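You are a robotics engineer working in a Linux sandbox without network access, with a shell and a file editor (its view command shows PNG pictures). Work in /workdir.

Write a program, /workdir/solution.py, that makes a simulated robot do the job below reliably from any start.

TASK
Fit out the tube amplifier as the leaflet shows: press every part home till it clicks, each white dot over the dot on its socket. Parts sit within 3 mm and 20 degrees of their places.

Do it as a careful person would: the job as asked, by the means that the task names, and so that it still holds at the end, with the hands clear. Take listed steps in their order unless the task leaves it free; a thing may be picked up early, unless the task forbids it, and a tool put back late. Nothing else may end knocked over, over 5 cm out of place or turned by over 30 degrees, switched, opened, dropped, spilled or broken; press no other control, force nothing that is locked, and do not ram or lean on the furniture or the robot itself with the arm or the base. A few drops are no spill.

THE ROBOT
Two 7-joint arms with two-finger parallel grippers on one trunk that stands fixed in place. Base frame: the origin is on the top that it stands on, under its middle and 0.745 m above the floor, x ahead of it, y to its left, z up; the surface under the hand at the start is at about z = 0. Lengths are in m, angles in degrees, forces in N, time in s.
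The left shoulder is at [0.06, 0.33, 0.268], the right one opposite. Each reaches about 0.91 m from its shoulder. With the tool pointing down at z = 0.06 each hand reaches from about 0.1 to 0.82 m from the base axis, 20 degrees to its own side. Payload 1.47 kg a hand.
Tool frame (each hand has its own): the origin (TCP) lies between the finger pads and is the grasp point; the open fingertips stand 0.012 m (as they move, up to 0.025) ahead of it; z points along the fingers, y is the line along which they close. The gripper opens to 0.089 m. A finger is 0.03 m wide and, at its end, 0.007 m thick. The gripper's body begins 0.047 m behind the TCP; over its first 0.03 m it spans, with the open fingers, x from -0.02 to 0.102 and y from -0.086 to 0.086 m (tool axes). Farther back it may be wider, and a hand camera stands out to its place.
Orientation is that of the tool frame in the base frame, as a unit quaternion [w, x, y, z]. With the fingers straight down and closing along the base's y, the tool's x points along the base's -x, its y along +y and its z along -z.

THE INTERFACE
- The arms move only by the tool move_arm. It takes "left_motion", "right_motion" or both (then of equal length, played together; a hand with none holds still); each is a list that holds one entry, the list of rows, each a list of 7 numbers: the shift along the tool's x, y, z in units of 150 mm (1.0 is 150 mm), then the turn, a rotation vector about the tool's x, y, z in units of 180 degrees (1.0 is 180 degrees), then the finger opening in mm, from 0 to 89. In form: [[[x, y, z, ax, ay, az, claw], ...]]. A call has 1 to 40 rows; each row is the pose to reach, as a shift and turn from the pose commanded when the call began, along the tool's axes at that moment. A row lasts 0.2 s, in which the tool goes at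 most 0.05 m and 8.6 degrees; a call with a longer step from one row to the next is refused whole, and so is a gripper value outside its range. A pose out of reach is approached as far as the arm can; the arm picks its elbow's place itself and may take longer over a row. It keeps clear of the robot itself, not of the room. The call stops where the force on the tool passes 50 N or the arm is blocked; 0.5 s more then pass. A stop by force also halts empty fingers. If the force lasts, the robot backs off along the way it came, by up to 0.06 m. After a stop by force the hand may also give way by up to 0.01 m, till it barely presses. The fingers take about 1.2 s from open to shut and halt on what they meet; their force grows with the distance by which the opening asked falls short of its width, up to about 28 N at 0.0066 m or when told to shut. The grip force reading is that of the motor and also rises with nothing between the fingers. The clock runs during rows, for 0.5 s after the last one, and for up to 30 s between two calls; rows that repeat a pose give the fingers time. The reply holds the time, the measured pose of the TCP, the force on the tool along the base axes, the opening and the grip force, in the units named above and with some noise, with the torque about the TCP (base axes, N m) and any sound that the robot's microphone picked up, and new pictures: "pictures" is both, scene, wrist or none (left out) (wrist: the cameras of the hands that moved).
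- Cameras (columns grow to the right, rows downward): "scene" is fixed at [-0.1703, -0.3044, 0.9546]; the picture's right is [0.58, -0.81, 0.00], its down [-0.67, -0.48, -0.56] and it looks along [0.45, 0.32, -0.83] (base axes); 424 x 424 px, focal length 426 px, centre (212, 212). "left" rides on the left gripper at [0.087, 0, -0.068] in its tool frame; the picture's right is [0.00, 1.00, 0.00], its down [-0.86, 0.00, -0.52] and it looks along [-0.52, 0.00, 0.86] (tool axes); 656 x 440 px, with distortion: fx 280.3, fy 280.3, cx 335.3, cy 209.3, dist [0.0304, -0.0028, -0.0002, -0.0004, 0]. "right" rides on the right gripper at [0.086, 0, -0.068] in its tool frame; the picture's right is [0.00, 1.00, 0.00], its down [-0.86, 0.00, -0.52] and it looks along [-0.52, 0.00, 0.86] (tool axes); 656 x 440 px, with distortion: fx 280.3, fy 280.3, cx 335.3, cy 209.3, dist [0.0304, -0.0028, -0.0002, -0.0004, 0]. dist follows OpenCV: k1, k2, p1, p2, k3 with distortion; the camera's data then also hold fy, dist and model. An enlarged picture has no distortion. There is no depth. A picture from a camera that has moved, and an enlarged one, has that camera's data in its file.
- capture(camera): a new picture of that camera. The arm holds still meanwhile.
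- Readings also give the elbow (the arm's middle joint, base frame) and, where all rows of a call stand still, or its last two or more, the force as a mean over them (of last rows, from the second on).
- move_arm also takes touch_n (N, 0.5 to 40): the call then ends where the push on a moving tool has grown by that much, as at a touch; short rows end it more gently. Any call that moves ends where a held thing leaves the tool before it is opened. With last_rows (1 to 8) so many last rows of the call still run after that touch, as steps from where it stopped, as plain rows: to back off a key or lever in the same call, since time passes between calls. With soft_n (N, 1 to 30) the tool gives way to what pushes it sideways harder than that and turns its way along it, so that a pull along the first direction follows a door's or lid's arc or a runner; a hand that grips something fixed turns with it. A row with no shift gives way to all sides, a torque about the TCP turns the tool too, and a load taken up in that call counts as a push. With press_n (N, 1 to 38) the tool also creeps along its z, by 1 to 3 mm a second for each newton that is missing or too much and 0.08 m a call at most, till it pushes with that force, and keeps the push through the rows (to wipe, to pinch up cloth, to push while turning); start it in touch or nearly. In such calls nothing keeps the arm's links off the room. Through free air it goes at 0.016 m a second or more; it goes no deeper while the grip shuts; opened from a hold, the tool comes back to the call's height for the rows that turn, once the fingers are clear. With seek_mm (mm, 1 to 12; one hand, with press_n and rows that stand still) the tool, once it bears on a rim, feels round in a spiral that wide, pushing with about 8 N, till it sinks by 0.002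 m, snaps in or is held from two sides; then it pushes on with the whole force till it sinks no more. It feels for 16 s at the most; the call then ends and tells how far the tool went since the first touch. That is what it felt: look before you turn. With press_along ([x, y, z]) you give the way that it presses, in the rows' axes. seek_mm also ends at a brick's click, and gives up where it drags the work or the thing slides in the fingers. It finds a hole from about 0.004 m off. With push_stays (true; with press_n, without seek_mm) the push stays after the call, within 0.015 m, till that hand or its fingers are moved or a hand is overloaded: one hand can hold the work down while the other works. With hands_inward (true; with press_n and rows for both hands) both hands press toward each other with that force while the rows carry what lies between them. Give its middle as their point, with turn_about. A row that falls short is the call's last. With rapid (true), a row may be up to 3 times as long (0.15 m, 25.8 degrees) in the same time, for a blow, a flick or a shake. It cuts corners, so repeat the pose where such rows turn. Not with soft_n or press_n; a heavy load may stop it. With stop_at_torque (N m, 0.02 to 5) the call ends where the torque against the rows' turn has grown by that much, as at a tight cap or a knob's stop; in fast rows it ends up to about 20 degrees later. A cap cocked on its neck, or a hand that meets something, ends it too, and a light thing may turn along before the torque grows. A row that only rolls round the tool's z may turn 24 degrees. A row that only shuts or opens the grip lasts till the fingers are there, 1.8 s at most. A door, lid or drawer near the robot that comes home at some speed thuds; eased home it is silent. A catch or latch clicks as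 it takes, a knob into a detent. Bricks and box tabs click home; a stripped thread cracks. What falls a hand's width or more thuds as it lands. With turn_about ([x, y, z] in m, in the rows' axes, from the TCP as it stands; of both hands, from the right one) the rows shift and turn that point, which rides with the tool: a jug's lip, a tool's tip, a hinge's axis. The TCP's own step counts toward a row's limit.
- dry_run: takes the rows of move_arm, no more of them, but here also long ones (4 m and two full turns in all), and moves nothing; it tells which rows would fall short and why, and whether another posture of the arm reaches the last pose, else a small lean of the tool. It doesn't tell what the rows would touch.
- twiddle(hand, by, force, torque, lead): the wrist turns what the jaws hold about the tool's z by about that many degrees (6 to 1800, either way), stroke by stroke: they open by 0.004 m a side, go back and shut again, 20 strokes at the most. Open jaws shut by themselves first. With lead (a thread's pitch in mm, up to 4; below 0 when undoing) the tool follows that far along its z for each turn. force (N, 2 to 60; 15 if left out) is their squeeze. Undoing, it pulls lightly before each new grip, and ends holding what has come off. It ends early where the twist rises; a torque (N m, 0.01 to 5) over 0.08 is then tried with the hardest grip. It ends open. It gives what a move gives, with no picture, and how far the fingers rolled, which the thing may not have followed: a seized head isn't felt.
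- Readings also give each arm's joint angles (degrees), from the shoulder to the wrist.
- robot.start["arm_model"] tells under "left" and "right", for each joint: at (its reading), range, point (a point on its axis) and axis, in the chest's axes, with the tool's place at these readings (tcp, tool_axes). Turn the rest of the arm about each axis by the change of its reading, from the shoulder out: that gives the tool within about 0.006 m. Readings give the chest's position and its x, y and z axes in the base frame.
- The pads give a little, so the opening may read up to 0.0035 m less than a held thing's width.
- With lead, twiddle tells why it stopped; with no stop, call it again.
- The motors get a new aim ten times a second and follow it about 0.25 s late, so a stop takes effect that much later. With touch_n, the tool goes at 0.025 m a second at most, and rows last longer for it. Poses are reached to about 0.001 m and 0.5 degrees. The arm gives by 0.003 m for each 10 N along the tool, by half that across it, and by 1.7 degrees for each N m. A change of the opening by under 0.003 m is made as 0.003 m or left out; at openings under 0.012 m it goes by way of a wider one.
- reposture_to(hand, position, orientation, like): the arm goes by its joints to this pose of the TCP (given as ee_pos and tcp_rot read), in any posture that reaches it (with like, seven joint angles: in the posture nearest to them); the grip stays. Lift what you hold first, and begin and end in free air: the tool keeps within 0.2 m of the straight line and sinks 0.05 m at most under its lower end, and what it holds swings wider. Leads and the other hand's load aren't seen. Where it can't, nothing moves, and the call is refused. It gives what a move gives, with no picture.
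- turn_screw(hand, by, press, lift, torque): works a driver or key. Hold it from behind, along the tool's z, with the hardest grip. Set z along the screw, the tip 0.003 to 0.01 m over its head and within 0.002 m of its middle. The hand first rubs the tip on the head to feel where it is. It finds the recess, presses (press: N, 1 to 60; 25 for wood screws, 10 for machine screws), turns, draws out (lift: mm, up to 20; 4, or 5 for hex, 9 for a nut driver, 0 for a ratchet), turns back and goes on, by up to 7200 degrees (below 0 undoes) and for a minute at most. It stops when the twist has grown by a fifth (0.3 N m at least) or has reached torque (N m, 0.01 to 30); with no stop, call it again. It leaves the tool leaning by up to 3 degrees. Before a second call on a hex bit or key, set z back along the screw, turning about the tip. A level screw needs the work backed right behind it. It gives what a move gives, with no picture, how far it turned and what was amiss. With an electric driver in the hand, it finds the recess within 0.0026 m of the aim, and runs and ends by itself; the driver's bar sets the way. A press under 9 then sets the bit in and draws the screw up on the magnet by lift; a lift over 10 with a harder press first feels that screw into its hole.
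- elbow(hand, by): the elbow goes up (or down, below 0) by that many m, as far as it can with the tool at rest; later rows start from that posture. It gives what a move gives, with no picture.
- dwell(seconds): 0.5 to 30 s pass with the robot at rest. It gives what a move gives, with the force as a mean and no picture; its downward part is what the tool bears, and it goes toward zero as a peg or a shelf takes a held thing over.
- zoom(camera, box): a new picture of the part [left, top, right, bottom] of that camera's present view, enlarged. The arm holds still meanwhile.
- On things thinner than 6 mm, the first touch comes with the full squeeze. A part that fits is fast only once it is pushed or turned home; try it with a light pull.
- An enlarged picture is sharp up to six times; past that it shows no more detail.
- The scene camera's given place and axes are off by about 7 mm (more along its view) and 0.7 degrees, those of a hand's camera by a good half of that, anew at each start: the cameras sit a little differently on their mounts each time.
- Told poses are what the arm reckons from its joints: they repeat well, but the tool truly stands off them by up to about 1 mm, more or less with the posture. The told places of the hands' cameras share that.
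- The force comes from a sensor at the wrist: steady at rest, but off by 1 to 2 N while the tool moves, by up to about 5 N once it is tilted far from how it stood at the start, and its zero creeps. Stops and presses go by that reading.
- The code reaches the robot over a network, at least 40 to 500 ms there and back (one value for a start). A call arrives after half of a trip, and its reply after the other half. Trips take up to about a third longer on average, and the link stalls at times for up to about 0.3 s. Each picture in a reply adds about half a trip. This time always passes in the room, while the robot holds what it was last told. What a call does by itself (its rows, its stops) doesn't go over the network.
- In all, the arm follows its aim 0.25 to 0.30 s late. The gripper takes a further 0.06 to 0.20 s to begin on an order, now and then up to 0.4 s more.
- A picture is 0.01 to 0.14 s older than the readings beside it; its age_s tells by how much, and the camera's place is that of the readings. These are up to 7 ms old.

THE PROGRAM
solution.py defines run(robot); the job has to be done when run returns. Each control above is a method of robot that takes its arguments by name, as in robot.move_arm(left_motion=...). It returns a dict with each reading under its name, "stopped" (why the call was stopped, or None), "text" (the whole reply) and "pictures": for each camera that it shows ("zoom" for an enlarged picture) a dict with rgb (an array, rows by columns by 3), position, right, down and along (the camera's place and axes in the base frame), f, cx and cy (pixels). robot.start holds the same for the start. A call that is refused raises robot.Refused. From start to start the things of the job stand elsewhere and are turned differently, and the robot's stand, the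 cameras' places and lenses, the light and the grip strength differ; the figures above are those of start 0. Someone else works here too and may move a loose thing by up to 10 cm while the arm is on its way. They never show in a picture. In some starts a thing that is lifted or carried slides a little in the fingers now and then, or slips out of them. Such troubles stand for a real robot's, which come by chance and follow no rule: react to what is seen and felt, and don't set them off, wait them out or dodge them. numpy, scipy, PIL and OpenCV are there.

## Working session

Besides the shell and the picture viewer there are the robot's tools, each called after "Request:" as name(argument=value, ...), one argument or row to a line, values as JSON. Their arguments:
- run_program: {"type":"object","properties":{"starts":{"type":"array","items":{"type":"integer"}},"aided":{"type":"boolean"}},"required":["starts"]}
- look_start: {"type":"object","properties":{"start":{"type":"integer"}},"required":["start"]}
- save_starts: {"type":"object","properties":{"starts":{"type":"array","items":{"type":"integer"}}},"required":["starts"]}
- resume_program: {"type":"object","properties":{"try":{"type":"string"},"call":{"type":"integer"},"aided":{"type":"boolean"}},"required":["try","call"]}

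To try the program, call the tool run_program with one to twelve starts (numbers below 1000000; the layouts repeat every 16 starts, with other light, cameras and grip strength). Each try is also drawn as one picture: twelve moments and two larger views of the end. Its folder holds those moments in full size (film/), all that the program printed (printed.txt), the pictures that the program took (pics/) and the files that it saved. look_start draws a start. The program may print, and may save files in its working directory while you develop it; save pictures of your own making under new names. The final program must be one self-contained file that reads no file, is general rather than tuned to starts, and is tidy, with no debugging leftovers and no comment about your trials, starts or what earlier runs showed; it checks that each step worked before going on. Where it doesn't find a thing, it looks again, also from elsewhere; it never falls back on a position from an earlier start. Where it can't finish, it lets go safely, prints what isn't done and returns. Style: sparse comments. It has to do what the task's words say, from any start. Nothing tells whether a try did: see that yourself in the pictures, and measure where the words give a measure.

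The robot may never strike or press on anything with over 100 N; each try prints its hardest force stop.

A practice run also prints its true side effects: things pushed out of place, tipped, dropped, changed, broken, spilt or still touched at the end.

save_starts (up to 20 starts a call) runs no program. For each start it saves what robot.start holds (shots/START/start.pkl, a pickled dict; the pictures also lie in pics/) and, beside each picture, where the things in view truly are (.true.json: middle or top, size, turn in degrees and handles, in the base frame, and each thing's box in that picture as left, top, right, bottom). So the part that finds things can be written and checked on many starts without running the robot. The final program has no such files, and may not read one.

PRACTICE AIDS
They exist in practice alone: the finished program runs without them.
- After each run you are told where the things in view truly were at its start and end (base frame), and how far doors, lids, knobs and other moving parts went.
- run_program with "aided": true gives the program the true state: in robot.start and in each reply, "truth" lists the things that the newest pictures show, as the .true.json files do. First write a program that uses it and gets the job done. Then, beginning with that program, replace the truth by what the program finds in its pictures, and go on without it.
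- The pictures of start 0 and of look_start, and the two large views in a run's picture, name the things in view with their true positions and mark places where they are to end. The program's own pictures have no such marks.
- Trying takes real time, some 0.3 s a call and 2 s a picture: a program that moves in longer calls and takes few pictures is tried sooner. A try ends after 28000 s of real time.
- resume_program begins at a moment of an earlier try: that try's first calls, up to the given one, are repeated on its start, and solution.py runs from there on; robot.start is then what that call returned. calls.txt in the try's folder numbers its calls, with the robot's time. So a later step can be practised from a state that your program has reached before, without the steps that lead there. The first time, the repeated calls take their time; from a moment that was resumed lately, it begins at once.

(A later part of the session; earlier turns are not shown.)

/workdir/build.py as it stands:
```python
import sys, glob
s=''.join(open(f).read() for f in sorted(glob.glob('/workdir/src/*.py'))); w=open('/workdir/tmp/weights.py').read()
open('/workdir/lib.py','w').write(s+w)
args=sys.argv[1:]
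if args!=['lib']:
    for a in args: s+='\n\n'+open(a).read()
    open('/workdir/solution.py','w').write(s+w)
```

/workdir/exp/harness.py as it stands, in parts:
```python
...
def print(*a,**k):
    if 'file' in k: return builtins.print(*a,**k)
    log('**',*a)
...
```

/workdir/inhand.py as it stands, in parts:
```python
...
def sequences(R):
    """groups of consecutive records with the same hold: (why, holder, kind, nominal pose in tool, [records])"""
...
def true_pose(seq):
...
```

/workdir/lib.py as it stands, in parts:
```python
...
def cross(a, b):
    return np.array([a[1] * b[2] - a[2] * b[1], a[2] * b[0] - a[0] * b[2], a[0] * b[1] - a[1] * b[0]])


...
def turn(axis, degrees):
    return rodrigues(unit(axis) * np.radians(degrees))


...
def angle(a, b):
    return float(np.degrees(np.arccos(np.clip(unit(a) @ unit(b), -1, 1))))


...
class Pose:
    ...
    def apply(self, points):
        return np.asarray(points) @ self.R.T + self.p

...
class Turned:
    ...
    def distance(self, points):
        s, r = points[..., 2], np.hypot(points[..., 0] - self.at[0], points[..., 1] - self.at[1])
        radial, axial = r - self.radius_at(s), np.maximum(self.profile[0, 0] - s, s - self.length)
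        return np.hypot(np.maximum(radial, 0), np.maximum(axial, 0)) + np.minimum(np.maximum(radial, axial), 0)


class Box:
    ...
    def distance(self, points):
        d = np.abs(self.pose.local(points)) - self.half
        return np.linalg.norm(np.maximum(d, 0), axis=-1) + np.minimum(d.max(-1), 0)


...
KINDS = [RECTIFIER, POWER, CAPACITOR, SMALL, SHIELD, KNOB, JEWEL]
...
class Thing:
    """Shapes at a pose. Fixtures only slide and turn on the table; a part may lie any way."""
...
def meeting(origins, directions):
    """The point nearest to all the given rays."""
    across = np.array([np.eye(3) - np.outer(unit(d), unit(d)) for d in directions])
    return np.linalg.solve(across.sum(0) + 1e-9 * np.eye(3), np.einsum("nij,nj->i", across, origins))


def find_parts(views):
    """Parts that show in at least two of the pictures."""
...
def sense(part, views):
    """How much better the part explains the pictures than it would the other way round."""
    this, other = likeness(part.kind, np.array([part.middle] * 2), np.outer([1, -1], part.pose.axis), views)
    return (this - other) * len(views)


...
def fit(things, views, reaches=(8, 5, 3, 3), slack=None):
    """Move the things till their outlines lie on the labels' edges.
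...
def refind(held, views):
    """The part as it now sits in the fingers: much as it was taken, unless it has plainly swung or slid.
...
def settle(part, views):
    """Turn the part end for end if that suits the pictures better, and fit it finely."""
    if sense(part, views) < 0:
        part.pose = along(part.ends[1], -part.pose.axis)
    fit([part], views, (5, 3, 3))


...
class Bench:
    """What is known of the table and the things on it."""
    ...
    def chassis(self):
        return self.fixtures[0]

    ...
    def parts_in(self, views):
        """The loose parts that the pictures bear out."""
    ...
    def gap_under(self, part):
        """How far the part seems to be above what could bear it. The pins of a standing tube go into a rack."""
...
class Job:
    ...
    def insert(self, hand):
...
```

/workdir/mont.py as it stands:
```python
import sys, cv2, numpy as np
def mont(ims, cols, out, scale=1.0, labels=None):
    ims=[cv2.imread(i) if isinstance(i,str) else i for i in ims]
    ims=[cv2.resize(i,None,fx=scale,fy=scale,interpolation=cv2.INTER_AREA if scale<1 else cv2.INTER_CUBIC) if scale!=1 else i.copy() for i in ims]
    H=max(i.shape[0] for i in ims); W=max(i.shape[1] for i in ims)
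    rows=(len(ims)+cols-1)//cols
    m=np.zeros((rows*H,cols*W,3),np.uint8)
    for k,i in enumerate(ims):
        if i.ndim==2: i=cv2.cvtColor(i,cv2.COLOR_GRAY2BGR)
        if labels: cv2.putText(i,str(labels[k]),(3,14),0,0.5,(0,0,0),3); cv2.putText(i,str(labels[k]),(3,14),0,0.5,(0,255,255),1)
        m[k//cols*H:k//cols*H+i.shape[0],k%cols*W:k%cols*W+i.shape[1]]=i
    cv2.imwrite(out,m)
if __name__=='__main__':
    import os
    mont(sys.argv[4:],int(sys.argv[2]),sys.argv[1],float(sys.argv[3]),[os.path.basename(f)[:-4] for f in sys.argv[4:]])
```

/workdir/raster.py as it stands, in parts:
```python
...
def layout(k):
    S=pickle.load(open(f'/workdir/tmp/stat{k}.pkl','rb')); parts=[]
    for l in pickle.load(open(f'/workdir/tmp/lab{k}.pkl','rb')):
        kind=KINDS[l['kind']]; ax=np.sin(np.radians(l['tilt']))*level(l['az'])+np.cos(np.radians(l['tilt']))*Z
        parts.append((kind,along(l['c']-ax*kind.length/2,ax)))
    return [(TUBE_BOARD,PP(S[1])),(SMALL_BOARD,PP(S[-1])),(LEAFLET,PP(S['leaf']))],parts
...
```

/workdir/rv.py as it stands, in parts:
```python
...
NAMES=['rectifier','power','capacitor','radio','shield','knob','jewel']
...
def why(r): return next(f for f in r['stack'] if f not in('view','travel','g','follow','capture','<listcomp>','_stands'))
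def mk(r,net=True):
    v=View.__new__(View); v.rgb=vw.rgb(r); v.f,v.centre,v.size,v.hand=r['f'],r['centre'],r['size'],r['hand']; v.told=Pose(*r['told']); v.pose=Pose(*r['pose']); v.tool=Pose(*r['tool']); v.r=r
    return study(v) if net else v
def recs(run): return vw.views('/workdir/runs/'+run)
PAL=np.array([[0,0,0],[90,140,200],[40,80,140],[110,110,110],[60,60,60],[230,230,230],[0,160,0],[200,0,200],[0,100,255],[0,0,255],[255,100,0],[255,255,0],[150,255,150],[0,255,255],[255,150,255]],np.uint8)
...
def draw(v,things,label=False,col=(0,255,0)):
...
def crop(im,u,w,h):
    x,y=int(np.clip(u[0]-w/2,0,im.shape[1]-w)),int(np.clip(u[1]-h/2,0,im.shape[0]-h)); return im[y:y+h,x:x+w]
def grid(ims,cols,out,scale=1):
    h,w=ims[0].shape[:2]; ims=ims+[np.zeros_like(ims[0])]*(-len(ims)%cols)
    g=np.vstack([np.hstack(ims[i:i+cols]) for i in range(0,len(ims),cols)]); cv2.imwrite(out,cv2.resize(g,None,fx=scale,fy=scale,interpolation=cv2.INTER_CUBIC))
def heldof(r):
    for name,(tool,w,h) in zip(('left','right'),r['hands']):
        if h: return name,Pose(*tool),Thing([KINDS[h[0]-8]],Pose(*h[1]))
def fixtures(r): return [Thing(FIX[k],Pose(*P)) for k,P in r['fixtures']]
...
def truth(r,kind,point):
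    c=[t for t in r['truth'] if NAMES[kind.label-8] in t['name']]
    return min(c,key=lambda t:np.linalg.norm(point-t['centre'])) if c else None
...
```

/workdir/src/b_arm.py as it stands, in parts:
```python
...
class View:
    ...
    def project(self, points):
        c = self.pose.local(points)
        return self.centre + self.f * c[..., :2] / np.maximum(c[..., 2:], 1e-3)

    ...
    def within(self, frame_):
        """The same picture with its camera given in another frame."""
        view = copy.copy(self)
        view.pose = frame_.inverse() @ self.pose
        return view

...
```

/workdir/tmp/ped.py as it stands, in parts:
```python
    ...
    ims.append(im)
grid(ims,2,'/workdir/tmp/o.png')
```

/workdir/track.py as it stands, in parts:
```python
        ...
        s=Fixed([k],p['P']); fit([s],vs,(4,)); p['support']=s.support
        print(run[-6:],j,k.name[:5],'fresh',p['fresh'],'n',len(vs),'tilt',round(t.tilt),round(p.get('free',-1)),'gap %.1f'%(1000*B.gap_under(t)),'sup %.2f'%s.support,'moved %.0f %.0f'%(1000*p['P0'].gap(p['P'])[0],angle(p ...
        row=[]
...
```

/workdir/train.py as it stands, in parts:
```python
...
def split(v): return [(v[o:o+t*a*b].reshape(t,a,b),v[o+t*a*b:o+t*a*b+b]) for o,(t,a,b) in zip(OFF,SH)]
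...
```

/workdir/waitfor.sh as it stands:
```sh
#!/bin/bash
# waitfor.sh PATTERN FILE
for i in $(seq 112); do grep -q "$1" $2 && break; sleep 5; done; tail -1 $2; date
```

```bash
cd /workdir; cat tmp/evk.py; cat inhand.py; cat tmp/relerr.py; cat pack.py; cat track.py | head -60; ./waitfor.sh '^15 ' tmp/fake.log; tail -6 tmp/fake.log | cut -c1-400
```

```text
import sys; sys.path.insert(0,'/workdir')
from rv import *
from raster import layout
# survey + close looks of harness runs against the layout labels
for run in sys.argv[1:]:
    n=int(run.split('start')[-1]); fx,parts=layout(n%16); R=recs(run); S=[r for r in R if why(r)=='sweep' or why(r)=='survey'][:18]
    V=[mk(r) for r in S]
    for v in V: v.pose=v.told
    B=Bench([]); B.fixtures=find_fixtures(V); fit(B.fixtures,V,(16,10,6,4),slack=(.006,.012)); B.loose=B.parts_in(V); fit(B.fixtures+B.loose,V,(5,3,3),slack=(.006,.012))
    found=list(B.loose); print(run,n%16,len(found))
    for kd,P in parts:
        m=P.apply([0,0,kd.length/2]); c=[(np.linalg.norm(f.middle-m),i) for i,f in enumerate(found)]
        if not c or min(c)[0]>.02: print('  MISSING',kd.name,m.round(2)); continue
        f=found.pop(min(c)[1]); e=min(c)[0]*1000; a=angle(f.pose.axis,P.axis)
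        if f.kind is not kd or e>3 or a>8 or (not kd.waists and angle(P.axis,Z)>5): print('  ',kd.name,'as',f.kind.name,f'tilt {angle(P.axis,Z):.0f} est {f.tilt:.0f} err {e:.1f} ang {a:.0f} sup {f.support:.2f}')
    for f in found: print('  EXTRA',f.kind.name,f.middle.round(3),f'sup {f.support:.2f} n {f.matched}')
"""true in-hand poses from the truth of aided runs"""
from rv import *
from scipy.optimize import least_squares
def sequences(R):
    """groups of consecutive records with the same hold: (why, holder, kind, nominal pose in tool, [records])"""
    out=[]
    for r in R:
        h=heldof(r); w=why(r)
        if not h or w not in('inspect','pass_over'): continue
        if out and out[-1][0]==w and out[-1][1]==h[0] and r['n']-out[-1][4][-1]['n']<=(2 if w=='inspect' else 1): out[-1][4].append(r)
        else: out.append((w,h[0],h[2].kind,h[2].pose,[r]))
    return out
def true_pose(seq):
    w,name,kind,P,rs=seq; tools=[heldof(r)[1] for r in rs]; T=[truth(r,kind,(t@P).apply(Z*kind.length/2)) for r,t in zip(rs,tools)]
    ok=[(t,k) for t,k in zip(tools,T) if k and np.linalg.norm(t.local(k['centre'])-P.apply(Z*kind.length/2))<.05]
    if len(ok)<(3 if w=='inspect' else 1): return None
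    e1=unit(cross(P.axis,Y)); ax=lambda x:rodrigues(e1*x[0]+Y*x[1])@P.axis
    f=lambda x:np.r_[[angle(t.R@ax(x),Z)-k['tilt'] for t,k in ok],np.degrees(x[0])*(.02 if w=='inspect' else .5),np.degrees(x[1])*(.02 if w=='inspect' else .2)]
    s=least_squares(f,[1e-3,1e-3]); a=ax(s.x); C=np.array([t.local(k['centre']) for t,k in ok])
    if np.abs(s.fun[:len(ok)]).max()>1.5: return None
    if w=='inspect' and len(ok)>2:   # split the arm's own error (fixed in the room) from the offset in the hand
        A=np.vstack([np.c_[np.eye(3),t.R.T] for t,_ in ok]+[np.c_[np.zeros((3,3)),np.eye(3)*.3]]); x=np.linalg.lstsq(A,np.r_[C.ravel(),0,0,0],rcond=None)[0]; c,err=x[:3],x[3:]
    else: c,err=C.mean(0),np.zeros(3)
    return along(c-a*kind.length/2,a),err
if __name__=='__main__':
    import collections; S=collections.defaultdict(list)
    for run in sys.argv[1:]:
        for seq in sequences(recs(run)):
            w,name,kind,P,rs=seq; t=true_pose(seq)
            if not t or not kind.waists: continue
            T=t[0]; V=[mk(r).within(heldof(r)[1]) for r in rs]; e=refind(Thing([kind],P),V); end=0 if w=='inspect' else 1
            d=lambda Q:np.r_[(Q.apply(Z*kind.length*end)-T.apply(Z*kind.length*end))*1000,angle(Q.axis,T.axis)]
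            S[w,kind.name].append(np.r_[d(P),d(e.pose)])
            if len(sys.argv)<4: print(run[-7:],rs[0]['n'],w[:4],kind.name[:5],'nominal',d(P),'est',d(e.pose),round(e.support,2),e.matched)
    for k,v in sorted(S.items()): print(k,len(v),'rms nominal',np.sqrt(np.mean(np.square(v),0))[:4],'est',np.sqrt(np.mean(np.square(v),0))[4:],'max',np.abs(v).max(0)[4:])
import sys,re,glob,numpy as np
np.set_printoptions(precision=1,suppress=True,linewidth=200)
vec=lambda s:np.array(list(map(float,re.search(r'true-est \[([-\d. ]*)\]',s)[1].split())))
rot=lambda a,v:np.array([[np.cos(a),np.sin(a)],[-np.sin(a),np.cos(a)]])@v[:2]
A=[]
for d in sorted(glob.glob('runs/'+sys.argv[1])):
    L=open(d+'/log.txt').read().split('\n'); rows=[]
    for i,l in enumerate(L):
        m=re.search(r'seat (\w)\w* \((.*)\) try (\d) tool x (-?\d+) chassis (-?\d+)',l)
        if not m or 'hover true' not in L[i+1]: continue
        j=next((j for j in range(i,len(L)) if 'pushed' in L[j]),None)
        if not j or 'FAIL' in L[j] or 'home true' not in L[j+1]: continue
        a,b=vec(L[i+1]),vec(L[j+1])
        if np.abs(a).max()>6 or np.abs(b).max()>4: continue
        t=np.radians(int(m[4])); rows.append((m[1],int(m[4]),rot(t,b-a),rot(t,a),rot(t,b),(b-a)[:2],rot(np.radians(int(m[5])),b-a)))
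    for h in 'lr':
        r=[x for x in rows if x[0]==h]
        if len(r)>1:
            e=np.array([x[2] for x in r]); A+=[(x[2],x[2]-e.mean(0),x[5]-np.mean([y[5] for y in r],0),x[3],x[4],x[6]) for x in r]
            print(d[-3:],h,len(r),'tool mean',e.mean(0),'sd',e.std(0),'base mean',np.mean([x[5] for x in r],0),'sd',np.std([x[5] for x in r],0),'hover',np.mean([x[3] for x in r],0),np.std([x[3] for x in r],0))
A=np.array(A); print('mean',A.mean(0).ravel(),'rms',np.sqrt((A**2).mean(0)).ravel(),np.percentile(np.linalg.norm(A[:,0],axis=1),[50,80,95,100]))
import sys, lzma, base64, numpy as np, train
V=np.load(sys.argv[1]); q,ints,sc=train.quant(V); b=b''
for (w,bias),n,s in zip(train.split(q),ints,sc): b+=bytes(w.shape)+np.r_[s,bias.astype(np.float16)].astype(np.float32).tobytes()+n.tobytes()
t=base64.b85encode(lzma.compress(b,filters=[dict(id=lzma.FILTER_LZMA2,preset=9,lc=0,lp=0,pb=0,nice_len=2,depth=1,mf=lzma.MF_HC3,mode=lzma.MODE_NORMAL)])).decode()
open('/workdir/tmp/weights.py','w').write('\n\n# The layers of Net, packed.\nWEIGHTS = """\n'+''.join(t[i:i+120]+'\n' for i in range(0,len(t),120))+'"""\n'); print(len(t))
"""placements in the data-collection runs, refitted -> runs/X/placed.pkl"""
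from raster import *
from rv import *
class Fixed(Thing):
    def freedom(self): return Thing.freedom(self)*.02
def calibrated(run,R):
    n=int(run.split('start')[-1]); fx,labs=layout(n%16); C=loadc(RUNS[n%16])['C']
    S=[mk(r) for r in R if why(r)=='sweep'][:18]
    for v in S: v.pose=v.told
    ch=Thing(CHASSIS,C); things=[ch]+[Fixed(s,P) for s,P in fx]+[Fixed([k],P) for k,P in labs]
    trim=fit(things,S,(16,10,6,4,3),slack=(.006,.012))
    return trim,fx+[(CHASSIS,ch.pose)],labs
def placements(R):
    live={}; out=[]
    for i,r in enumerate(R):
        now={}
        for l,P,id_,doubt,fresh in r.get('known',[]):
            P=Pose(*P); p=live.get((l,id_))
            if p and (p['fresh']==0 and p['P'].gap(P)[0]>.002 or fresh==1 and p['P'].gap(P)[0]>1e-6 or fresh==1 and p['fresh']!=1): p=None
            if not p: p=dict(kind=KINDS[l-8],a=i,laid=why(r)=='lay',doubt=doubt,P0=P); out.append(p)
            p.update(b=i,P=P,fresh=fresh); now[l,id_]=p
        live=now
    return out
def close(p,R,trim):
    m=p['P'].apply(Z*p['kind'].length/2); out=[]
    for i in range(p['a'],p['b']+1):
        v=View.__new__(View); r=R[i]; v.f,v.centre,v.size=r['f'],r['centre'],r['size']; v.pose=Pose(*r['told'])@trim[r['hand']]
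        if v.pose.local(m)[2]>.05 and v.inside(v.project(m),25): out.append((np.linalg.norm(v.pose.p-m),i))
    return [i for d,i in sorted(out)]
class Slide(Thing):
    def freedom(self): return np.eye(6)[:,:3]*[.005,.005,.0007]
def red_fit(t,vs,B):
    pts=lathe([(s,JEWEL.radius_at(s)*.96) for s in np.arange(.001,.018,.0015)]+[(.018,.002)],24)-Z*.009; want=np.where(pts[:,2]>.0015,1.,-1.)*(np.abs(pts[:,2]-.001)>.001)
    nrm=pts*[1,1,0]+Z*np.maximum(pts[:,2:]-.001,0)*1.2; nrm/=np.linalg.norm(nrm,axis=1,keepdims=True)
    ring=lathe([(0,.0075)],24)-Z*.009; pts=np.vstack([pts,ring]); nrm=np.vstack([nrm,0*ring-Z]); want=np.r_[want,-2*np.ones(24)]
    reds=[cv2.GaussianBlur(np.float32(v.rgb[...,0]>2.6*(v.rgb[...,1:].max(-1)+3.)),(0,0),.7) for v in vs]
    for it in range(2):
        m=t.middle; best=[]
        for tilt,az in [(0,0),(180,0)]+[(90,a) for a in range(0,360,3)]+[(tl,a) for tl in(120,135,150,165) for a in range(0,360,8)]:
            ax=np.sin(np.radians(tilt))*level(az)+np.cos(np.radians(tilt))*Z; R=along(m,ax).R; P=m+pts@R.T; N=nrm@R.T; sc=0
            for v,red in zip(vs,reds):
                w=np.maximum(N@unit(v.pose.p-m),0); sc+=np.sum(w*want*(sample(red,v.project(P))-.4))
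            best.append((sc+(0 if tilt in(0,90,180) else -.04*abs(sc)),tilt,az,ax))
        sc,tilt,az,ax=max(best,key=lambda b:b[0]); s=Slide([JEWEL],along(m-ax*.009,ax)); s.pose=s.pose.shifted(-Z*B.gap_under(s)); fit([s],vs,(5,3,3)); t.pose=s.pose
if __name__=='__main__':
  for run in sys.argv[1:]:
    R=recs(run); trim,fx,_=calibrated(run,R); Pl=placements(R); V={}; ims=[]; B=Bench([]); B.fixtures=[Thing(s,P) for s,P in (fx[3],fx[0],fx[1])]
    def view(i):
        if i not in V:
            v=V[i]=mk(R[i]); v.pose=v.told@trim[v.hand]
            fit([Fixed(s,P) for s,P in fx]+[Fixed([q['kind']],q['P']) for q in Pl if q['a']<=i<=q['b'] and q['fresh']==0],[v],(4,3),slack=(.0005,.001))
        return V[i]
    for j,p in enumerate(Pl):
        if p['a']==0: continue
        k=p['kind']; idx=close(p,R,trim)[:10]; vs=[view(i) for i in idx]; t=Thing([k],p['P'])
        if not vs: p['bad']=True; continue
        if p["fresh"] or k is JEWEL:
            fit([t],vs,(10,8,5,3)); p['free']=t.tilt
            if not k.waists and t.tilt<20: t.nudge(np.r_[0,0,0,swing(t.pose.axis,Z)])
            if k is KNOB and 72<t.tilt<105: t.nudge(np.r_[0,0,0,swing(t.pose.axis,level(heading(t.pose.axis))+Z*.052)])
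15 17 cpu 45  shi rS3.8 set t90   kno rS5.0@28 set t20   kno rS4.6@30 set t0 
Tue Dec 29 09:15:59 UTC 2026
10 17 cpu 49  sma rS4.1 set t90   sma rS2.0 set t90   kno rS4.3 set t0   kno rS7.6@30 set t0   pil lS7.9@30 set t0 
11 17 cpu 38  pow lW4.8@27 pas >r3.0   sma rS4.5 set t90   kno lC4.1 >l3.0 
12 17 cpu 72  cap lW3.0 pas >r4.4   sma rS5.0 set t90   pil lS6.1@30 set t0 
13 17 cpu 39  sma rS4.9 set t90   pil lS4.7 set t0 
14 17 cpu 34  cap lS5.7 set t90   sma lS5.1 set t90 
15 17 cpu 45  shi rS3.8 set t90   kno rS5.0@28 set t20   kno rS4.6@30 set t0 
```

```bash
cd /workdir; cat > tmp/ev34.py <<'EOF'
"""python3 tmp/ev34.py RUNGLOB [look] [hand] : perception against the truth of aided runs"""
import sys; sys.path.insert(0,'/workdir'); sys.path.insert(0,'/workdir/tmp')
from rv import *
from raster import layout
from inhand import sequences,true_pose
import glob,collections
S=collections.defaultdict(list); quiet='q' in sys.argv
for d in sorted(glob.glob('/workdir/runs/'+sys.argv[1])):
    run=d.split('/')[-1]; n=int(run.split('start')[-1]); R=list(recs(run)); lab=layout(n%16)[1]
    if 'look' in sys.argv:
        for a,b in zip(R,R[1:]):
            if why(a)!='look' or why(b)!='look' or b['n']-a['n']>8 or a['fixtures'][0][1][0][0]!=b['fixtures'][0][1][0][0]: continue
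            V=[mk(a),mk(b)]; B=Bench([]); B.fixtures=fixtures(b)
            for s,f in zip(B.seats,b['done']): s.filled=f
            for t in B.fixtures[:3]:
                s=replace(t); fit([s],V,(9,5,3,3)); t.pose=s.pose if s.support>.5 else t.pose
            P=B.parts_in(V); aim=meeting([v.pose.p for v in V],[v.pose.R@turn(X,12)@Z for v in V])
            for t in b['truth']:
                k=[k for k in KINDS if NAMES[k.label-8] in t['name'] and 'board' not in t['name']]; c=np.array(t['centre'])
                if not k or np.linalg.norm(c-aim)>.075 or B.chassis.distance(c*[1,1,0]+Z*.02)<0: continue
                k=k[0]; p=min(P,key=lambda p:np.linalg.norm(p.middle-c),default=None); main=np.linalg.norm(c-aim)<.015
                if not p or np.linalg.norm(p.middle-c)>.015: S['missing',main].append(1); print(run[-3:],b['n'],'MISSING',k.name,t['tilt'],main); continue
                e=1000*np.linalg.norm(p.middle-c); da=abs(p.tilt-t['tilt']); L=[Q for kd,Q in lab if kd is k and np.linalg.norm(Q.apply(Z*k.length/2)-c)<.004]
                flip=bool(L) and angle(L[0].axis,p.pose.axis)>120
                if main: S['look',k.name].append((e,da,flip))
                if p.kind is not k or (e>3.5 and main) or da>15 or flip: print(run[-3:],b['n'],k.name,'as',p.kind.name if p.kind is not k else '','err %.1f tilt %d est %.0f'%(e,t['tilt'],p.tilt),'FLIP'*flip,'sense %.2f sup %.2f'%(sense(p,V),p.support),'main'*int(main))
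    if 'hand' in sys.argv:
        for seq in sequences(R):
            w,name,kind,P,rs=seq
            if not kind.waists: continue
            T=[truth(r,kind,(heldof(r)[1]@P).apply(Z*kind.length/2)) for r in rs]
            flipped=all(t and abs(180-t['tilt']-angle((heldof(r)[1]@P).axis,Z))<20 for r,t in zip(rs,T))
            t=true_pose(seq); V=[mk(r).within(heldof(r)[1]) for r in rs]; e=refind(Thing([kind],P),V); s=sense(e,V)
            if flipped or s<.15*len(V): print(run[-3:],rs[0]['n'],w,kind.name,'FLIPPED'*flipped,'sense %.2f'%s,'sup %.2f'%e.support)
            if flipped or not t: continue
            end=0 if w=='inspect' else 1; d=lambda Q:np.r_[(Q.apply(Z*kind.length*end)-t[0].apply(Z*kind.length*end))*1000,angle(Q.axis,t[0].axis)]
            S[w,kind.name].append(np.r_[d(e.pose),s/len(V)*10])
            if np.abs(d(e.pose)[:3]).max()>(2.5 if w=='inspect' else 4): print(run[-3:],rs[0]['n'],w,kind.name,'nominal',d(P),'est',d(e.pose),round(e.support,2),e.matched)
for k,v in sorted(S.items(),key=str):
    v=np.array(v,float); print(k,len(v),*(() if v.ndim<2 else ('mean',v.mean(0),'sd',v.std(0),'max',np.abs(v).max(0))))
EOF
./waitfor.sh '^60000' tmp/net7.log; tail -1 tmp/net7.log
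```

```text
58000 [0.5252 0.1473 0.1253 0.1013] 10111
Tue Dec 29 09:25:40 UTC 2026
58000 [0.5252 0.1473 0.1253 0.1013] 10111
```

```bash
cd /workdir; export OMP_NUM_THREADS=1; time python3 tmp/ev34.py '034*' look hand > tmp/ev6.txt 2>&1; cut -c1-170 tmp/ev6.txt | tail -90; tail -1 tmp/net7.log
```

```text
134 387 inspect power tube nominal [-4.5982 -0.0323 -6.4622  3.4396] est [-0.798   0.4436 -5.4132  1.1317] 0.45 203
134 683 pass_over small tube  sense 0.16 sup 0.83
134 693 inspect small tube  sense 0.35 sup 0.75
134 740 pass_over small tube  sense 0.19 sup 0.37
134 750 inspect small tube  sense 0.34 sup 0.76
134 839 pass_over small tube  sense 0.13 sup 0.00
134 849 inspect small tube  sense 0.17 sup 0.75
134 906 inspect shield  sense 0.36 sup 0.60
135 136 inspect power tube nominal [-0.5257  0.9421  0.7891  0.9305] est [-1.0525  0.213  -3.0931  0.817 ] 0.5 233
135 166 inspect power tube nominal [ 0.4179 -0.7221 -5.6253  0.4462] est [-0.0166  0.1087 -3.1234  0.4702] 0.64 294
135 282 inspect power tube nominal [-1.0175  1.3779 -1.4748  1.2089] est [ 0.2111  0.2111 -2.9909  0.302 ] 0.59 305
135 354 inspect power tube nominal [-0.637   0.1178  1.1802  0.6413] est [ 0.1933 -0.0507 -3.2325  0.3565] 0.55 250
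135 453 inspect power tube nominal [-0.5643 -1.4517 -0.6682  1.2485] est [-0.2849  0.0926 -2.8001  0.9267] 0.6 280
135 700 pass_over small tube  sense 0.08 sup 0.68
135 710 inspect small tube  sense 0.32 sup 0.67
135 760 pass_over small tube  sense 0.18 sup 0.85
135 1030 pass_over small tube  sense 0.15 sup 0.40
136 876 shield as  err 5.7 tilt 90 est 79  sense 0.17 sup 0.97 main
136 222 inspect power tube nominal [0.0789 0.5119 0.5754 0.8009] est [-0.4485 -0.0299 -3.006   1.3345] 0.62 281
136 386 inspect power tube nominal [ 0.3453  0.2832 -0.2241  0.1937] est [-0.0841  0.3261 -2.9637  0.3845] 0.61 267
136 523 inspect capacitor nominal [ 0.3819 -0.3362 -1.9685  0.7608] est [-0.609   0.054  -3.4959  0.9827] 0.66 302
136 577 pass_over small tube  sense 0.22 sup 0.00
136 635 pass_over small tube  sense 0.29 sup 0.92
136 714 pass_over small tube  sense 0.23 sup 0.69
137 807 shield as  err 4.5 tilt 90 est 82  sense 0.58 sup 0.96 main
137 1077 knob as  err 3.7 tilt 87 est 0  sense 0.81 sup 0.84 
137 1093 knob as  err 2.0 tilt 87 est 27  sense 0.91 sup 0.78 
137 1130 knob as  err 3.6 tilt 87 est 0  sense 1.55 sup 0.83 
137 1148 knob as  err 3.9 tilt 87 est 0  sense 1.59 sup 0.79 main
137 1166 knob as  err 3.7 tilt 87 est 0  sense 1.45 sup 0.85 
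137 1317 knob as  err 3.7 tilt 87 est 0  sense 1.59 sup 0.98 
137 134 inspect power tube nominal [ 0.3692  0.5933 -1.0418  0.7206] est [-0.2145  0.1161 -2.7566  0.5565] 0.76 351
137 550 pass_over small tube  sense 0.23 sup 0.67
137 647 pass_over small tube  sense 0.25 sup 0.90
137 647 pass_over small tube nominal [0.794  0.5872 1.864  6.6664] est [ 8.0505  0.6951 -1.2994  5.4605] 0.9 27
137 705 pass_over small tube  sense 0.23 sup 0.86
139 121 capacitor as  err 9.1 tilt 90 est 107  sense 0.47 sup 0.81 
139 669 small tube as  err 3.6 tilt 90 est 99  sense 0.83 sup 0.96 main
139 700 small tube as  err 4.1 tilt 90 est 100  sense 0.84 sup 0.99 main
139 962 shield as  err 7.3 tilt 0 est 16  sense 0.62 sup 0.63 main
139 975 shield as  err 4.2 tilt 90 est 98  sense 0.40 sup 0.97 main
139 1034 shield as  err 8.0 tilt 0 est 17  sense 0.54 sup 0.58 main
139 566 pass_over small tube  sense 0.10 sup 0.79
139 624 pass_over small tube  sense 0.19 sup 0.77
139 634 inspect small tube  sense 0.40 sup 0.65
139 768 pass_over small tube  sense 0.11 sup 0.88
139 1048 inspect shield  sense 0.44 sup 0.48
140 764 shield as  err 3.7 tilt 90 est 98  sense 0.49 sup 0.93 main
140 137 inspect power tube nominal [-1.5961 -1.9504 -0.3281  1.975 ] est [ 0.0202  0.0275 -2.8502  0.165 ] 0.63 311
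140 551 pass_over small tube  sense 0.13 sup 0.70
140 561 inspect small tube nominal [-0.8091  1.6614 -0.4761  3.0363] est [ 0.8547  0.4148 -2.543   2.5262] 0.8 82
140 610 pass_over small tube  sense -0.08 sup 0.61
140 639 pass_over small tube  sense 0.24 sup 0.29
140 649 inspect small tube  sense 0.35 sup 0.48
140 719 pass_over small tube  sense 0.21 sup 0.10
143 244 power tube as  err 3.5 tilt 91 est 97  sense 0.68 sup 0.82 main
143 371 capacitor as  err 4.7 tilt 90 est 77  sense 1.07 sup 0.89 main
143 511 small tube as  err 3.9 tilt 90 est 77  sense 0.62 sup 0.91 main
143 795 shield as  err 4.1 tilt 90 est 83  sense 0.37 sup 0.89 main
143 140 inspect power tube nominal [ 0.0892  0.0692 -1.5742  0.0983] est [-0.4231  0.1133 -2.5982  0.1333] 0.63 310
143 322 pass_over power tube  sense 0.26 sup 0.42
143 332 inspect power tube nominal [-0.1934 -2.0348 -0.7338  1.8087] est [-0.0627 -0.0686 -3.0666  0.3805] 0.67 302
143 524 pass_over small tube  sense 0.08 sup 0.50
143 524 pass_over small tube nominal [ -3.3955   0.237  -11.1186  15.5474] est [ -1.0616   0.1446 -10.8118  15.3222] 0.5 6
143 534 inspect small tube  sense 0.10 sup 0.30
143 534 inspect small tube nominal [-1.5854 -5.9479 -3.4353  8.3491] est [-1.96   -5.4356 -3.0694  7.5807] 0.3 32
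143 543 inspect small tube  sense 0.24 sup 0.33
143 543 inspect small tube nominal [-1.9641 -5.4551 -4.1993  7.8386] est [-0.7631 -4.4303 -3.314   6.5913] 0.33 36
143 552 inspect small tube  sense 0.13 sup 0.56
143 552 inspect small tube nominal [-1.0732 -4.4716 -4.0295  6.3034] est [ 0.6088 -0.3926 -2.9116  5.5939] 0.56 63
143 627 pass_over small tube  sense 0.23 sup 0.25
143 687 pass_over small tube  sense 0.12 sup 0.19
('inspect', 'capacitor') 32 mean [ 0.0729 -0.0549 -0.5269  0.6409  3.4219] sd [0.3989 0.3666 1.6348 0.431  0.4406] max [1.1492 0.9611 3.4959 1.8658 4.0655]
('inspect', 'power tube') 59 mean [-0.0679 -0.0016 -1.7914  0.6945  2.5591] sd [0.3999 0.2703 1.6509 0.44   0.3654] max [1.0935 0.7609 5.4132 1.9522 3.0981]
('inspect', 'rectifier tube') 13 mean [ 0.022   0.0557 -0.513   0.6137  3.1259] sd [0.4135 0.5314 0.9622 0.3839 0.4026] max [1.0817 1.2163 2.1621 1.366  3.6405]
('inspect', 'shield') 39 mean [-0.0161  0.0376  0.1702  0.8812  2.1054] sd [0.7256 0.4269 1.1918 0.624  0.5255] max [1.7918 1.585  3.0213 2.5239 3.2274]
('inspect', 'small tube') 38 mean [ 0.0291 -0.1119 -0.32    1.8767  1.5421] sd [0.7753 1.3448 1.5445 1.5822 0.5245] max [1.96   5.4356 3.3931 7.5807 2.3553]
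('look', 'capacitor') 27 mean [2.244  4.6477 0.    ] sd [2.0393 5.2349 0.    ] max [11.1548 22.7518  0.    ]
('look', 'knob') 36 mean [1.5563 9.8724 0.    ] sd [ 0.8742 27.2807  0.    ] max [ 3.8586 87.      0.    ]
('look', 'power tube') 46 mean [1.6161 1.6949 0.    ] sd [0.6224 1.5247 0.    ] max [3.5195 5.5169 0.    ]
('look', 'rectifier tube') 12 mean [1.6708 3.8205 0.    ] sd [0.7104 4.5706 0.    ] max [ 3.5285 17.2316  0.    ]
('look', 'shield') 33 mean [2.5674 4.2394 0.0606] sd [1.8867 4.2629 0.2386] max [ 7.9787 17.0744  1.    ]
('look', 'small tube') 60 mean [1.9926 4.7734 0.    ] sd [0.8871 3.465  0.    ] max [ 4.0522 13.4676  0.    ]
('missing', np.False_) 6
('missing', np.True_) 5
('pass_over', 'capacitor') 34 mean [-1.2247  0.4038  0.2722  1.4227  3.5216] sd [1.5806 0.7936 1.0522 0.7969 0.4181] max [4.7063 2.0332 2.589  3.4494 4.2604]
('pass_over', 'power tube') 39 mean [-1.3025  0.3883  0.215   1.2859  2.5574] sd [1.3248 0.8479 1.1831 0.8924 0.4989] max [4.3053 2.5378 2.9059 3.278  3.2515]
('pass_over', 'rectifier tube') 13 mean [-0.1948  0.3321 -0.2133  1.2127  2.3612] sd [1.4493 0.8371 1.0039 0.5689 0.3179] max [3.2695 2.1041 2.3843 2.7258 2.8513]
('pass_over', 'shield') 40 mean [ 0.2661 -0.2971 -0.1322  1.6461  2.7708] sd [1.3933 0.8709 1.1    1.072  0.4881] max [2.8125 2.289  4.6481 5.2426 3.6718]
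('pass_over', 'small tube') 37 mean [ 0.8201 -0.0342 -0.3216  3.5697  0.8711] sd [1.9971 0.472  2.153  2.7519 0.3948] max [ 8.0505  0.9264 10.8118 15.3222  1.4616]
59000 [0.4994 0.1412 0.1253 0.1025] 10357
real	4m16.819s
user	4m8.641s
sys	0m3.492s
```

```bash
cd /workdir; export OMP_NUM_THREADS=1; ./waitfor.sh '^60000' tmp/net7.log; tail -2 tmp/net7.log; sleep 20; cp tmp/weights.py tmp/weights6.py; python3 pack.py tmp/net7.npy; python3 build.py lib; sed -i 's/if flipped or s<.15\*len(V)/if flipped or s<.05*len(V)/' tmp/ev34.py; sed -i '2a np.set_printoptions(precision=1,suppress=True,linewidth=170)' tmp/ev34.py; sed -i 's/^import glob,collections/import glob,collections; np.set_printoptions(precision=1,suppress=True,linewidth=170)/; 3d' tmp/ev34.py; (python3 tmp/ev34.py '034*' look > tmp/ev7l.txt 2>&1 &  python3 tmp/ev34.py '034*' hand > tmp/ev7h.txt 2>&1; wait); cat tmp/ev7l.txt tmp/ev7h.txt | cut -c1-150
```

```text
60000 [0.5151 0.1448 0.1274 0.0986] 10524
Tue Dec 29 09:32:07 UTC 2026
59500 [0.5124 0.1456 0.1251 0.0998] 10450
60000 [0.5151 0.1448 0.1274 0.0986] 10524
84230
128 428 capacitor as  err 6.5 tilt 90 est 73  sense 1.03 sup 0.88 
128 820 MISSING shield 180 True
128 826 shield as  err 5.3 tilt 90 est 81  sense 0.10 sup 0.97 main
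128 1531 MISSING shield 180 False
129 258 MISSING small tube 90 False
129 459 MISSING capacitor 0 True
129 518 capacitor as  err 4.9 tilt 90 est 76  sense 0.97 sup 0.90 main
130 528 capacitor as  err 5.4 tilt 90 est 101  sense 0.90 sup 0.81 main
131 106 MISSING power tube 0 True
131 106 MISSING power tube 91 False
131 456 capacitor as  err 5.9 tilt 90 est 70  sense 0.87 sup 0.90 main
132 44 rectifier tube as  err 3.5 tilt 87 est 105  sense 0.82 sup 0.85 main
132 760 MISSING capacitor 0 True
132 1679 knob as  err 2.3 tilt 87 est 27  sense 0.91 sup 0.98 main
134 599 capacitor as  err 7.5 tilt 90 est 68  sense 1.08 sup 0.93 main
135 45 MISSING rectifier tube 87 True
135 259 power tube as  err 4.0 tilt 91 est 100  sense 0.69 sup 0.77 main
135 595 capacitor as  err 3.6 tilt 90 est 90  sense 0.82 sup 0.87 main
136 346 MISSING power tube 91 False
136 762 shield as  err 4.6 tilt 91 est 107  sense 0.09 sup 0.95 
136 876 shield as  err 9.1 tilt 90 est 110  sense 0.08 sup 0.96 main
137 1093 knob as  err 1.7 tilt 87 est 94 FLIP sense 0.11 sup 0.98 
137 1130 knob as  err 3.6 tilt 87 est 0  sense 0.70 sup 0.86 
137 1523 pilot jewel as  err 3.2 tilt 0 est 20  sense 1.33 sup 0.98 
139 347 power tube as  err 5.0 tilt 91 est 100  sense 0.79 sup 0.83 main
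139 669 small tube as  err 3.7 tilt 90 est 98  sense 0.93 sup 0.94 main
139 717 shield as  err 2.9 tilt 90 est 90 FLIP sense 0.04 sup 0.98 
139 813 shield as  err 2.3 tilt 89 est 93 FLIP sense 0.05 sup 0.95 main
140 114 MISSING power tube 91 True
140 114 MISSING power tube 91 False
140 536 shield as  err 7.3 tilt 90 est 106  sense 0.51 sup 0.92 
140 627 shield as  err 2.3 tilt 90 est 87 FLIP sense 0.32 sup 0.88 
140 706 shield as  err 3.0 tilt 90 est 85 FLIP sense 0.31 sup 0.87 
140 764 MISSING shield 90 False
143 511 MISSING small tube 90 True
('look', 'capacitor') 25 mean [2.4 4.3 0. ] sd [1.7 6.  0. ] max [ 7.5 22.2  0. ]
('look', 'knob') 36 mean [1.3 2.3 0. ] sd [0.5 9.8 0. ] max [ 2.4 59.6  0. ]
('look', 'power tube') 46 mean [1.8 2.2 0. ] sd [0.9 2.4 0. ] max [5.  9.4 0. ]
('look', 'rectifier tube') 11 mean [1.5 2.8 0. ] sd [0.7 4.8 0. ] max [ 3.5 17.9  0. ]
('look', 'shield') 34 mean [1.8 2.2 0. ] sd [1.6 3.6 0.2] max [ 9.1 19.9  1. ]
('look', 'small tube') 60 mean [1.7 3.3 0. ] sd [0.7 2.6 0. ] max [3.7 9.4 0. ]
('missing', np.False_) 6
('missing', np.True_) 7
128 693 pass_over shield FLIPPED sense -0.44 sup 0.60
128 703 inspect shield FLIPPED sense -0.55 sup 0.84
128 712 inspect shield FLIPPED sense -0.54 sup 0.71
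128 732 inspect shield FLIPPED sense -0.63 sup 0.64
128 752 inspect shield FLIPPED sense -0.43 sup 0.82
128 772 inspect shield FLIPPED sense -0.39 sup 0.68
128 792 inspect shield FLIPPED sense -0.54 sup 0.75
128 839 pass_over shield FLIPPED sense -0.58 sup 0.72
129 337 pass_over power tube nominal [-2.1  0.9 -7.   5.9] est [-4.2  1.4  0.5  0.5] 0.65 66
129 473 inspect capacitor nominal [-1.   0.1 -0.3  0.1] est [-0.1 -0.   3.   0.3] 0.7 240
129 604 pass_over small tube  sense -0.04 sup 0.65
129 687 pass_over small tube  sense 0.09 sup 0.32
130 317 pass_over power tube nominal [-0.2 -1.1 -0.5  0.9] est [-4.3 -1.8 -0.5  1.1] 0.68 69
130 436 inspect capacitor nominal [-0.2 -0.  -0.1  0.1] est [0.  0.2 2.5 0.4] 0.77 277
130 687 pass_over small tube  sense 0.05 sup 0.85
130 745 pass_over small tube  sense 0.05 sup 0.71
131 329 inspect power tube nominal [-0.9 -0.1  0.2  0.1] est [0.1 0.4 3.6 0.7] 0.51 238
131 344 inspect power tube nominal [-1.  -0.   0.2  0.1] est [0.1 0.1 3.3 0.3] 0.59 263
131 611 pass_over small tube  sense -0.05 sup 0.74
131 690 pass_over small tube  sense -0.04 sup 0.72
131 700 inspect small tube nominal [0.  1.8 0.  3.1] est [0.5 0.4 3.5 1.6] 0.74 102
131 773 pass_over small tube  sense -0.09 sup 0.65
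131 783 inspect small tube nominal [-0.6  0.8 -2.3  1. ] est [-0.2 -0.1  3.   0.4] 0.68 99
131 915 inspect shield nominal [-0.7 -0.2  1.1  0.3] est [-0.5  0.2  2.9  0.4] 0.79 149
131 974 inspect shield nominal [ 0.4 -0.5  1.8  0.9] est [-0.5  0.1  3.5  1. ] 0.71 135
132 345 inspect power tube nominal [ 1.4  0.3 -7.4  1.9] est [ 0.2 -0.3 -4.   0.7] 0.69 313
132 384 inspect power tube nominal [-0.2 -0.4 -4.8  0.9] est [ 0.2 -0.7 -3.9  1.2] 0.7 302
132 426 inspect power tube nominal [-0.7 -0.2 -3.8  0.1] est [ 0.2 -0.2 -2.8  0.7] 0.73 320
132 458 inspect power tube nominal [ 3.  -0.6 -9.7  3.1] est [ 1.3 -0.7 -5.1  1.8] 0.6 275
132 510 pass_over capacitor nominal [-2.  -0.4  1.8  2. ] est [-4.1  0.3  0.9  1.2] 0.62 75
132 617 pass_over capacitor nominal [-1.8  0.4  0.3  0.9] est [-4.5  0.8  0.2  0.2] 0.55 73
132 627 inspect capacitor nominal [-0.7 -0.1 -1.5  0.6] est [-0.1 -0.3 -2.5  0.2] 0.68 266
132 659 inspect capacitor nominal [-0.2  0.2 -2.2  0.1] est [-0.4  0.1 -2.5  0.2] 0.75 285
132 692 inspect capacitor nominal [-0.   0.5 -2.2  0.6] est [-0.   0.2 -2.8  0.3] 0.76 302
132 722 inspect capacitor nominal [ 0.  -0.4 -4.1  0.3] est [-0.4  0.  -3.6  0.3] 0.79 294
132 898 pass_over capacitor nominal [-2.2  0.4  0.9  0. ] est [-4.1  0.3  1.2  0.6] 0.72 81
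132 958 pass_over capacitor nominal [ 0.9  0.4 -2.1  1.9] est [-4.6  1.3  0.6  0.6] 0.81 92
132 1033 pass_over small tube  sense -0.10 sup 0.39
132 1235 pass_over small tube  sense 0.04 sup 0.74
134 350 inspect power tube nominal [ 0.3  0.  -3.9  0.3] est [ 0.5 -0.3 -2.6  0.8] 0.67 315
134 683 pass_over small tube  sense 0.02 sup 0.72
134 740 pass_over small tube  sense -0.00 sup 0.48
135 166 inspect power tube nominal [ 0.4 -0.7 -5.6  0.4] est [ 0.2 -0.1 -2.6  0.2] 0.63 316
135 700 pass_over small tube  sense 0.06 sup 0.62
136 577 pass_over small tube  sense 0.01 sup 0.60
136 635 pass_over small tube  sense 0.05 sup 0.71
136 714 pass_over small tube  sense 0.03 sup 0.88
137 705 pass_over small tube  sense 0.03 sup 0.90
139 566 pass_over small tube  sense 0.08 sup 0.73
139 768 pass_over small tube  sense 0.04 sup 0.67
140 561 inspect small tube nominal [-0.8  1.7 -0.5  3. ] est [-0.   0.2 -2.6  1.6] 0.78 80
140 610 pass_over small tube  sense -0.09 sup 0.82
140 649 inspect small tube nominal [-1.  -2.   0.4  2.9] est [ 0.3 -1.4 -2.6  2.8] 0.72 78
143 524 pass_over small tube  sense 0.03 sup 0.40
143 524 pass_over small tube nominal [ -3.4   0.2 -11.1  15.5] est [ -3.    0.2 -10.4  14.9] 0.4 10
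143 534 inspect small tube nominal [-1.6 -5.9 -3.4  8.3] est [ 0.8 -0.9 -2.8  7.3] 0.56 73
('inspect', 'capacitor') 32 mean [ 0.  -0.  -0.5  0.6  2.9] sd [0.3 0.4 1.6 0.4 0.4] max [0.7 0.9 3.6 1.6 3.6]
('inspect', 'power tube') 59 mean [ 0.  -0.  -0.9  0.5  2.4] sd [0.4 0.3 1.6 0.4 0.2] max [1.3 0.7 5.1 1.8 2.8]
('inspect', 'rectifier tube') 13 mean [ 0.1 -0.  -1.1  0.6  3. ] sd [0.3 0.6 0.8 0.5 0.2] max [0.7 1.4 2.5 2.  3.5]
('inspect', 'shield') 39 mean [0.1 0.  0.9 1.  3.4] sd [0.6 0.4 1.2 0.5 0.5] max [1.6 1.9 3.5 2.2 4.4]
('inspect', 'small tube') 38 mean [ 0.2  0.  -0.2  1.9  2.4] sd [0.6 0.8 1.5 2.2 0.6] max [ 1.2  2.3  3.5 12.7  3.4]
('pass_over', 'capacitor') 34 mean [-1.3  0.3 -0.   1.4  3.6] sd [1.7 0.8 1.1 0.9 0.5] max [4.6 2.1 3.4 4.2 4.3]
('pass_over', 'power tube') 39 mean [-1.4  0.3  0.1  1.1  2.2] sd [1.3 0.8 0.9 0.6 0.3] max [4.3 1.8 2.  2.7 2.7]
('pass_over', 'rectifier tube') 13 mean [-1.   0.7 -0.1  1.4  2.1] sd [1.6 1.  1.3 0.8 0.3] max [3.5 2.5 2.  3.5 2.5]
('pass_over', 'shield') 40 mean [ 0.2 -0.  -0.5  1.4  3.1] sd [1.3 0.8 0.8 0.8 0.4] max [2.8 2.4 2.8 4.9 3.8]
('pass_over', 'small tube') 37 mean [ 0.3 -0.1 -0.3  3.2  0.4] sd [1.6 0.6 1.9 2.8 0.5] max [ 3.7  1.4 10.4 14.9  1.6]
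```

```bash
cd /workdir; export OMP_NUM_THREADS=1; cat > tmp/miss.py <<'EOF'
import sys; sys.path.insert(0,'/workdir'); sys.path.insert(0,'/workdir/tmp')
from rv import *
np.set_printoptions(precision=1,suppress=True,linewidth=170)
ims=[]
for arg in sys.argv[2:]:
    s,n=arg.split(':'); R=list(recs(sys.argv[1]+'_start'+s)); i=[r['n'] for r in R].index(int(n)); a,b=R[i-1:i+1]; V=[mk(a),mk(b)]; B=Bench([]); B.fixtures=fixtures(b)
    aim=meeting([v.pose.p for v in V],[v.pose.R@turn(X,12)@Z for v in V])
    for t in B.fixtures[:3]:
        s_=replace(t); fit([s_],V,(9,5,3,3)); t.pose=s_.pose if s_.support>.5 else t.pose
    F=[p for p in find_parts(V) if np.linalg.norm(p.middle-aim)<.06]; fit(F,V,(10,8,5)); print(arg,'aim',aim*1000,[(t['name'][-9:],t['centre'],t['tilt']) for t in b['truth'] if np.linalg.norm(aim-t['centre'])<.03])
    for p in F:
        settle(p,V); ang=angle(*[cross(p.pose.axis,v.pose.p-p.middle) for v in V]); print('   ',p.kind.name,p.middle*1000,'tilt %.0f sup %.2f n %d gap %.1f dihedral %.0f'%(p.tilt,p.support,p.matched,1000*B.gap_under(p),ang))
    for v in V: ims+=[crop(draw(v,F),v.project(aim),200,170),crop(draw(v,F,True),v.project(aim),200,170)]
grid(ims,8,'/workdir/tmp/o.png',1)
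EOF
python3 tmp/miss.py 034 128:820 129:459 131:106 132:760 135:45 140:114 143:511 134:599 136:876 132:1679 137:1130 139:813
```

```text
128:820 aim [321.9 -75.3  54.5] [('be shield', [0.32, -0.08, 0.042], 180)]
    pilot jewel [321.8 -78.   75.6] tilt 147 sup 0.44 n 26 gap 55.9 dihedral 44
    knob [320.4 -79.8  15.8] tilt 165 sup 0.81 n 43 gap -5.1 dihedral 109
129:459 aim [333.7 535.1  48.3] [('capacitor', [0.335, 0.535, 0.048], 0)]
    capacitor [289.3 521.9  29.8] tilt 76 sup 0.74 n 104 gap -1.2 dihedral 12
131:106 aim [420.4 368.7  63.5] [('ower tube', [0.42, 0.372, 0.06], 0)]
    power tube [427.9 365.1  85.6] tilt 8 sup 0.39 n 49 gap 15.3 dihedral 102
132:760 aim [ 300.8 -279.4   58.8] [('capacitor', [0.299, -0.279, 0.046], 0)]
135:45 aim [362.  518.9  32.1] [('fier tube', [0.362, 0.519, 0.019], 87)]
140:114 aim [482.  471.2  20.9] [('ower tube', [0.482, 0.474, 0.016], 91)]
143:511 aim [ 469.  -405.    15.8] [('adio tube', [0.468, -0.408, 0.02], 90)]
    small tube [ 466.5 -409.3    8.9] tilt 123 sup 0.91 n 81 gap -19.0 dihedral 9
134:599 aim [504.7 312.6  18.8] [('capacitor', [0.509, 0.316, 0.016], 90)]
    capacitor [508.7 314.5  23.7] tilt 68 sup 0.93 n 137 gap 0.4 dihedral 2
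136:876 aim [ 184.2 -178.4   24.7] [('be shield', [0.185, -0.173, 0.014], 90)]
    shield [ 186.6 -175.1   19.5] tilt 110 sup 0.96 n 130 gap -3.2 dihedral 7
132:1679 aim [340.3 -19.8   7.2] [('fier knob', [0.34, -0.02, 0.012], 87)]
    knob [341.3 -21.5  13.8] tilt 27 sup 0.98 n 60 gap 0.7 dihedral 32
137:1130 aim [320.6 -60.3   7.2] [('fier knob', [0.325, -0.057, 0.022], 87)]
    knob [325.5 -57.9  22.5] tilt 4 sup 0.86 n 56 gap 3.1 dihedral 100
139:813 aim [335.8 -63.2  25.6] [('be shield', [0.334, -0.066, 0.024], 89)]
    shield [335.1 -64.   24.6] tilt 93 sup 0.95 n 139 gap 0.7 dihedral 2
```

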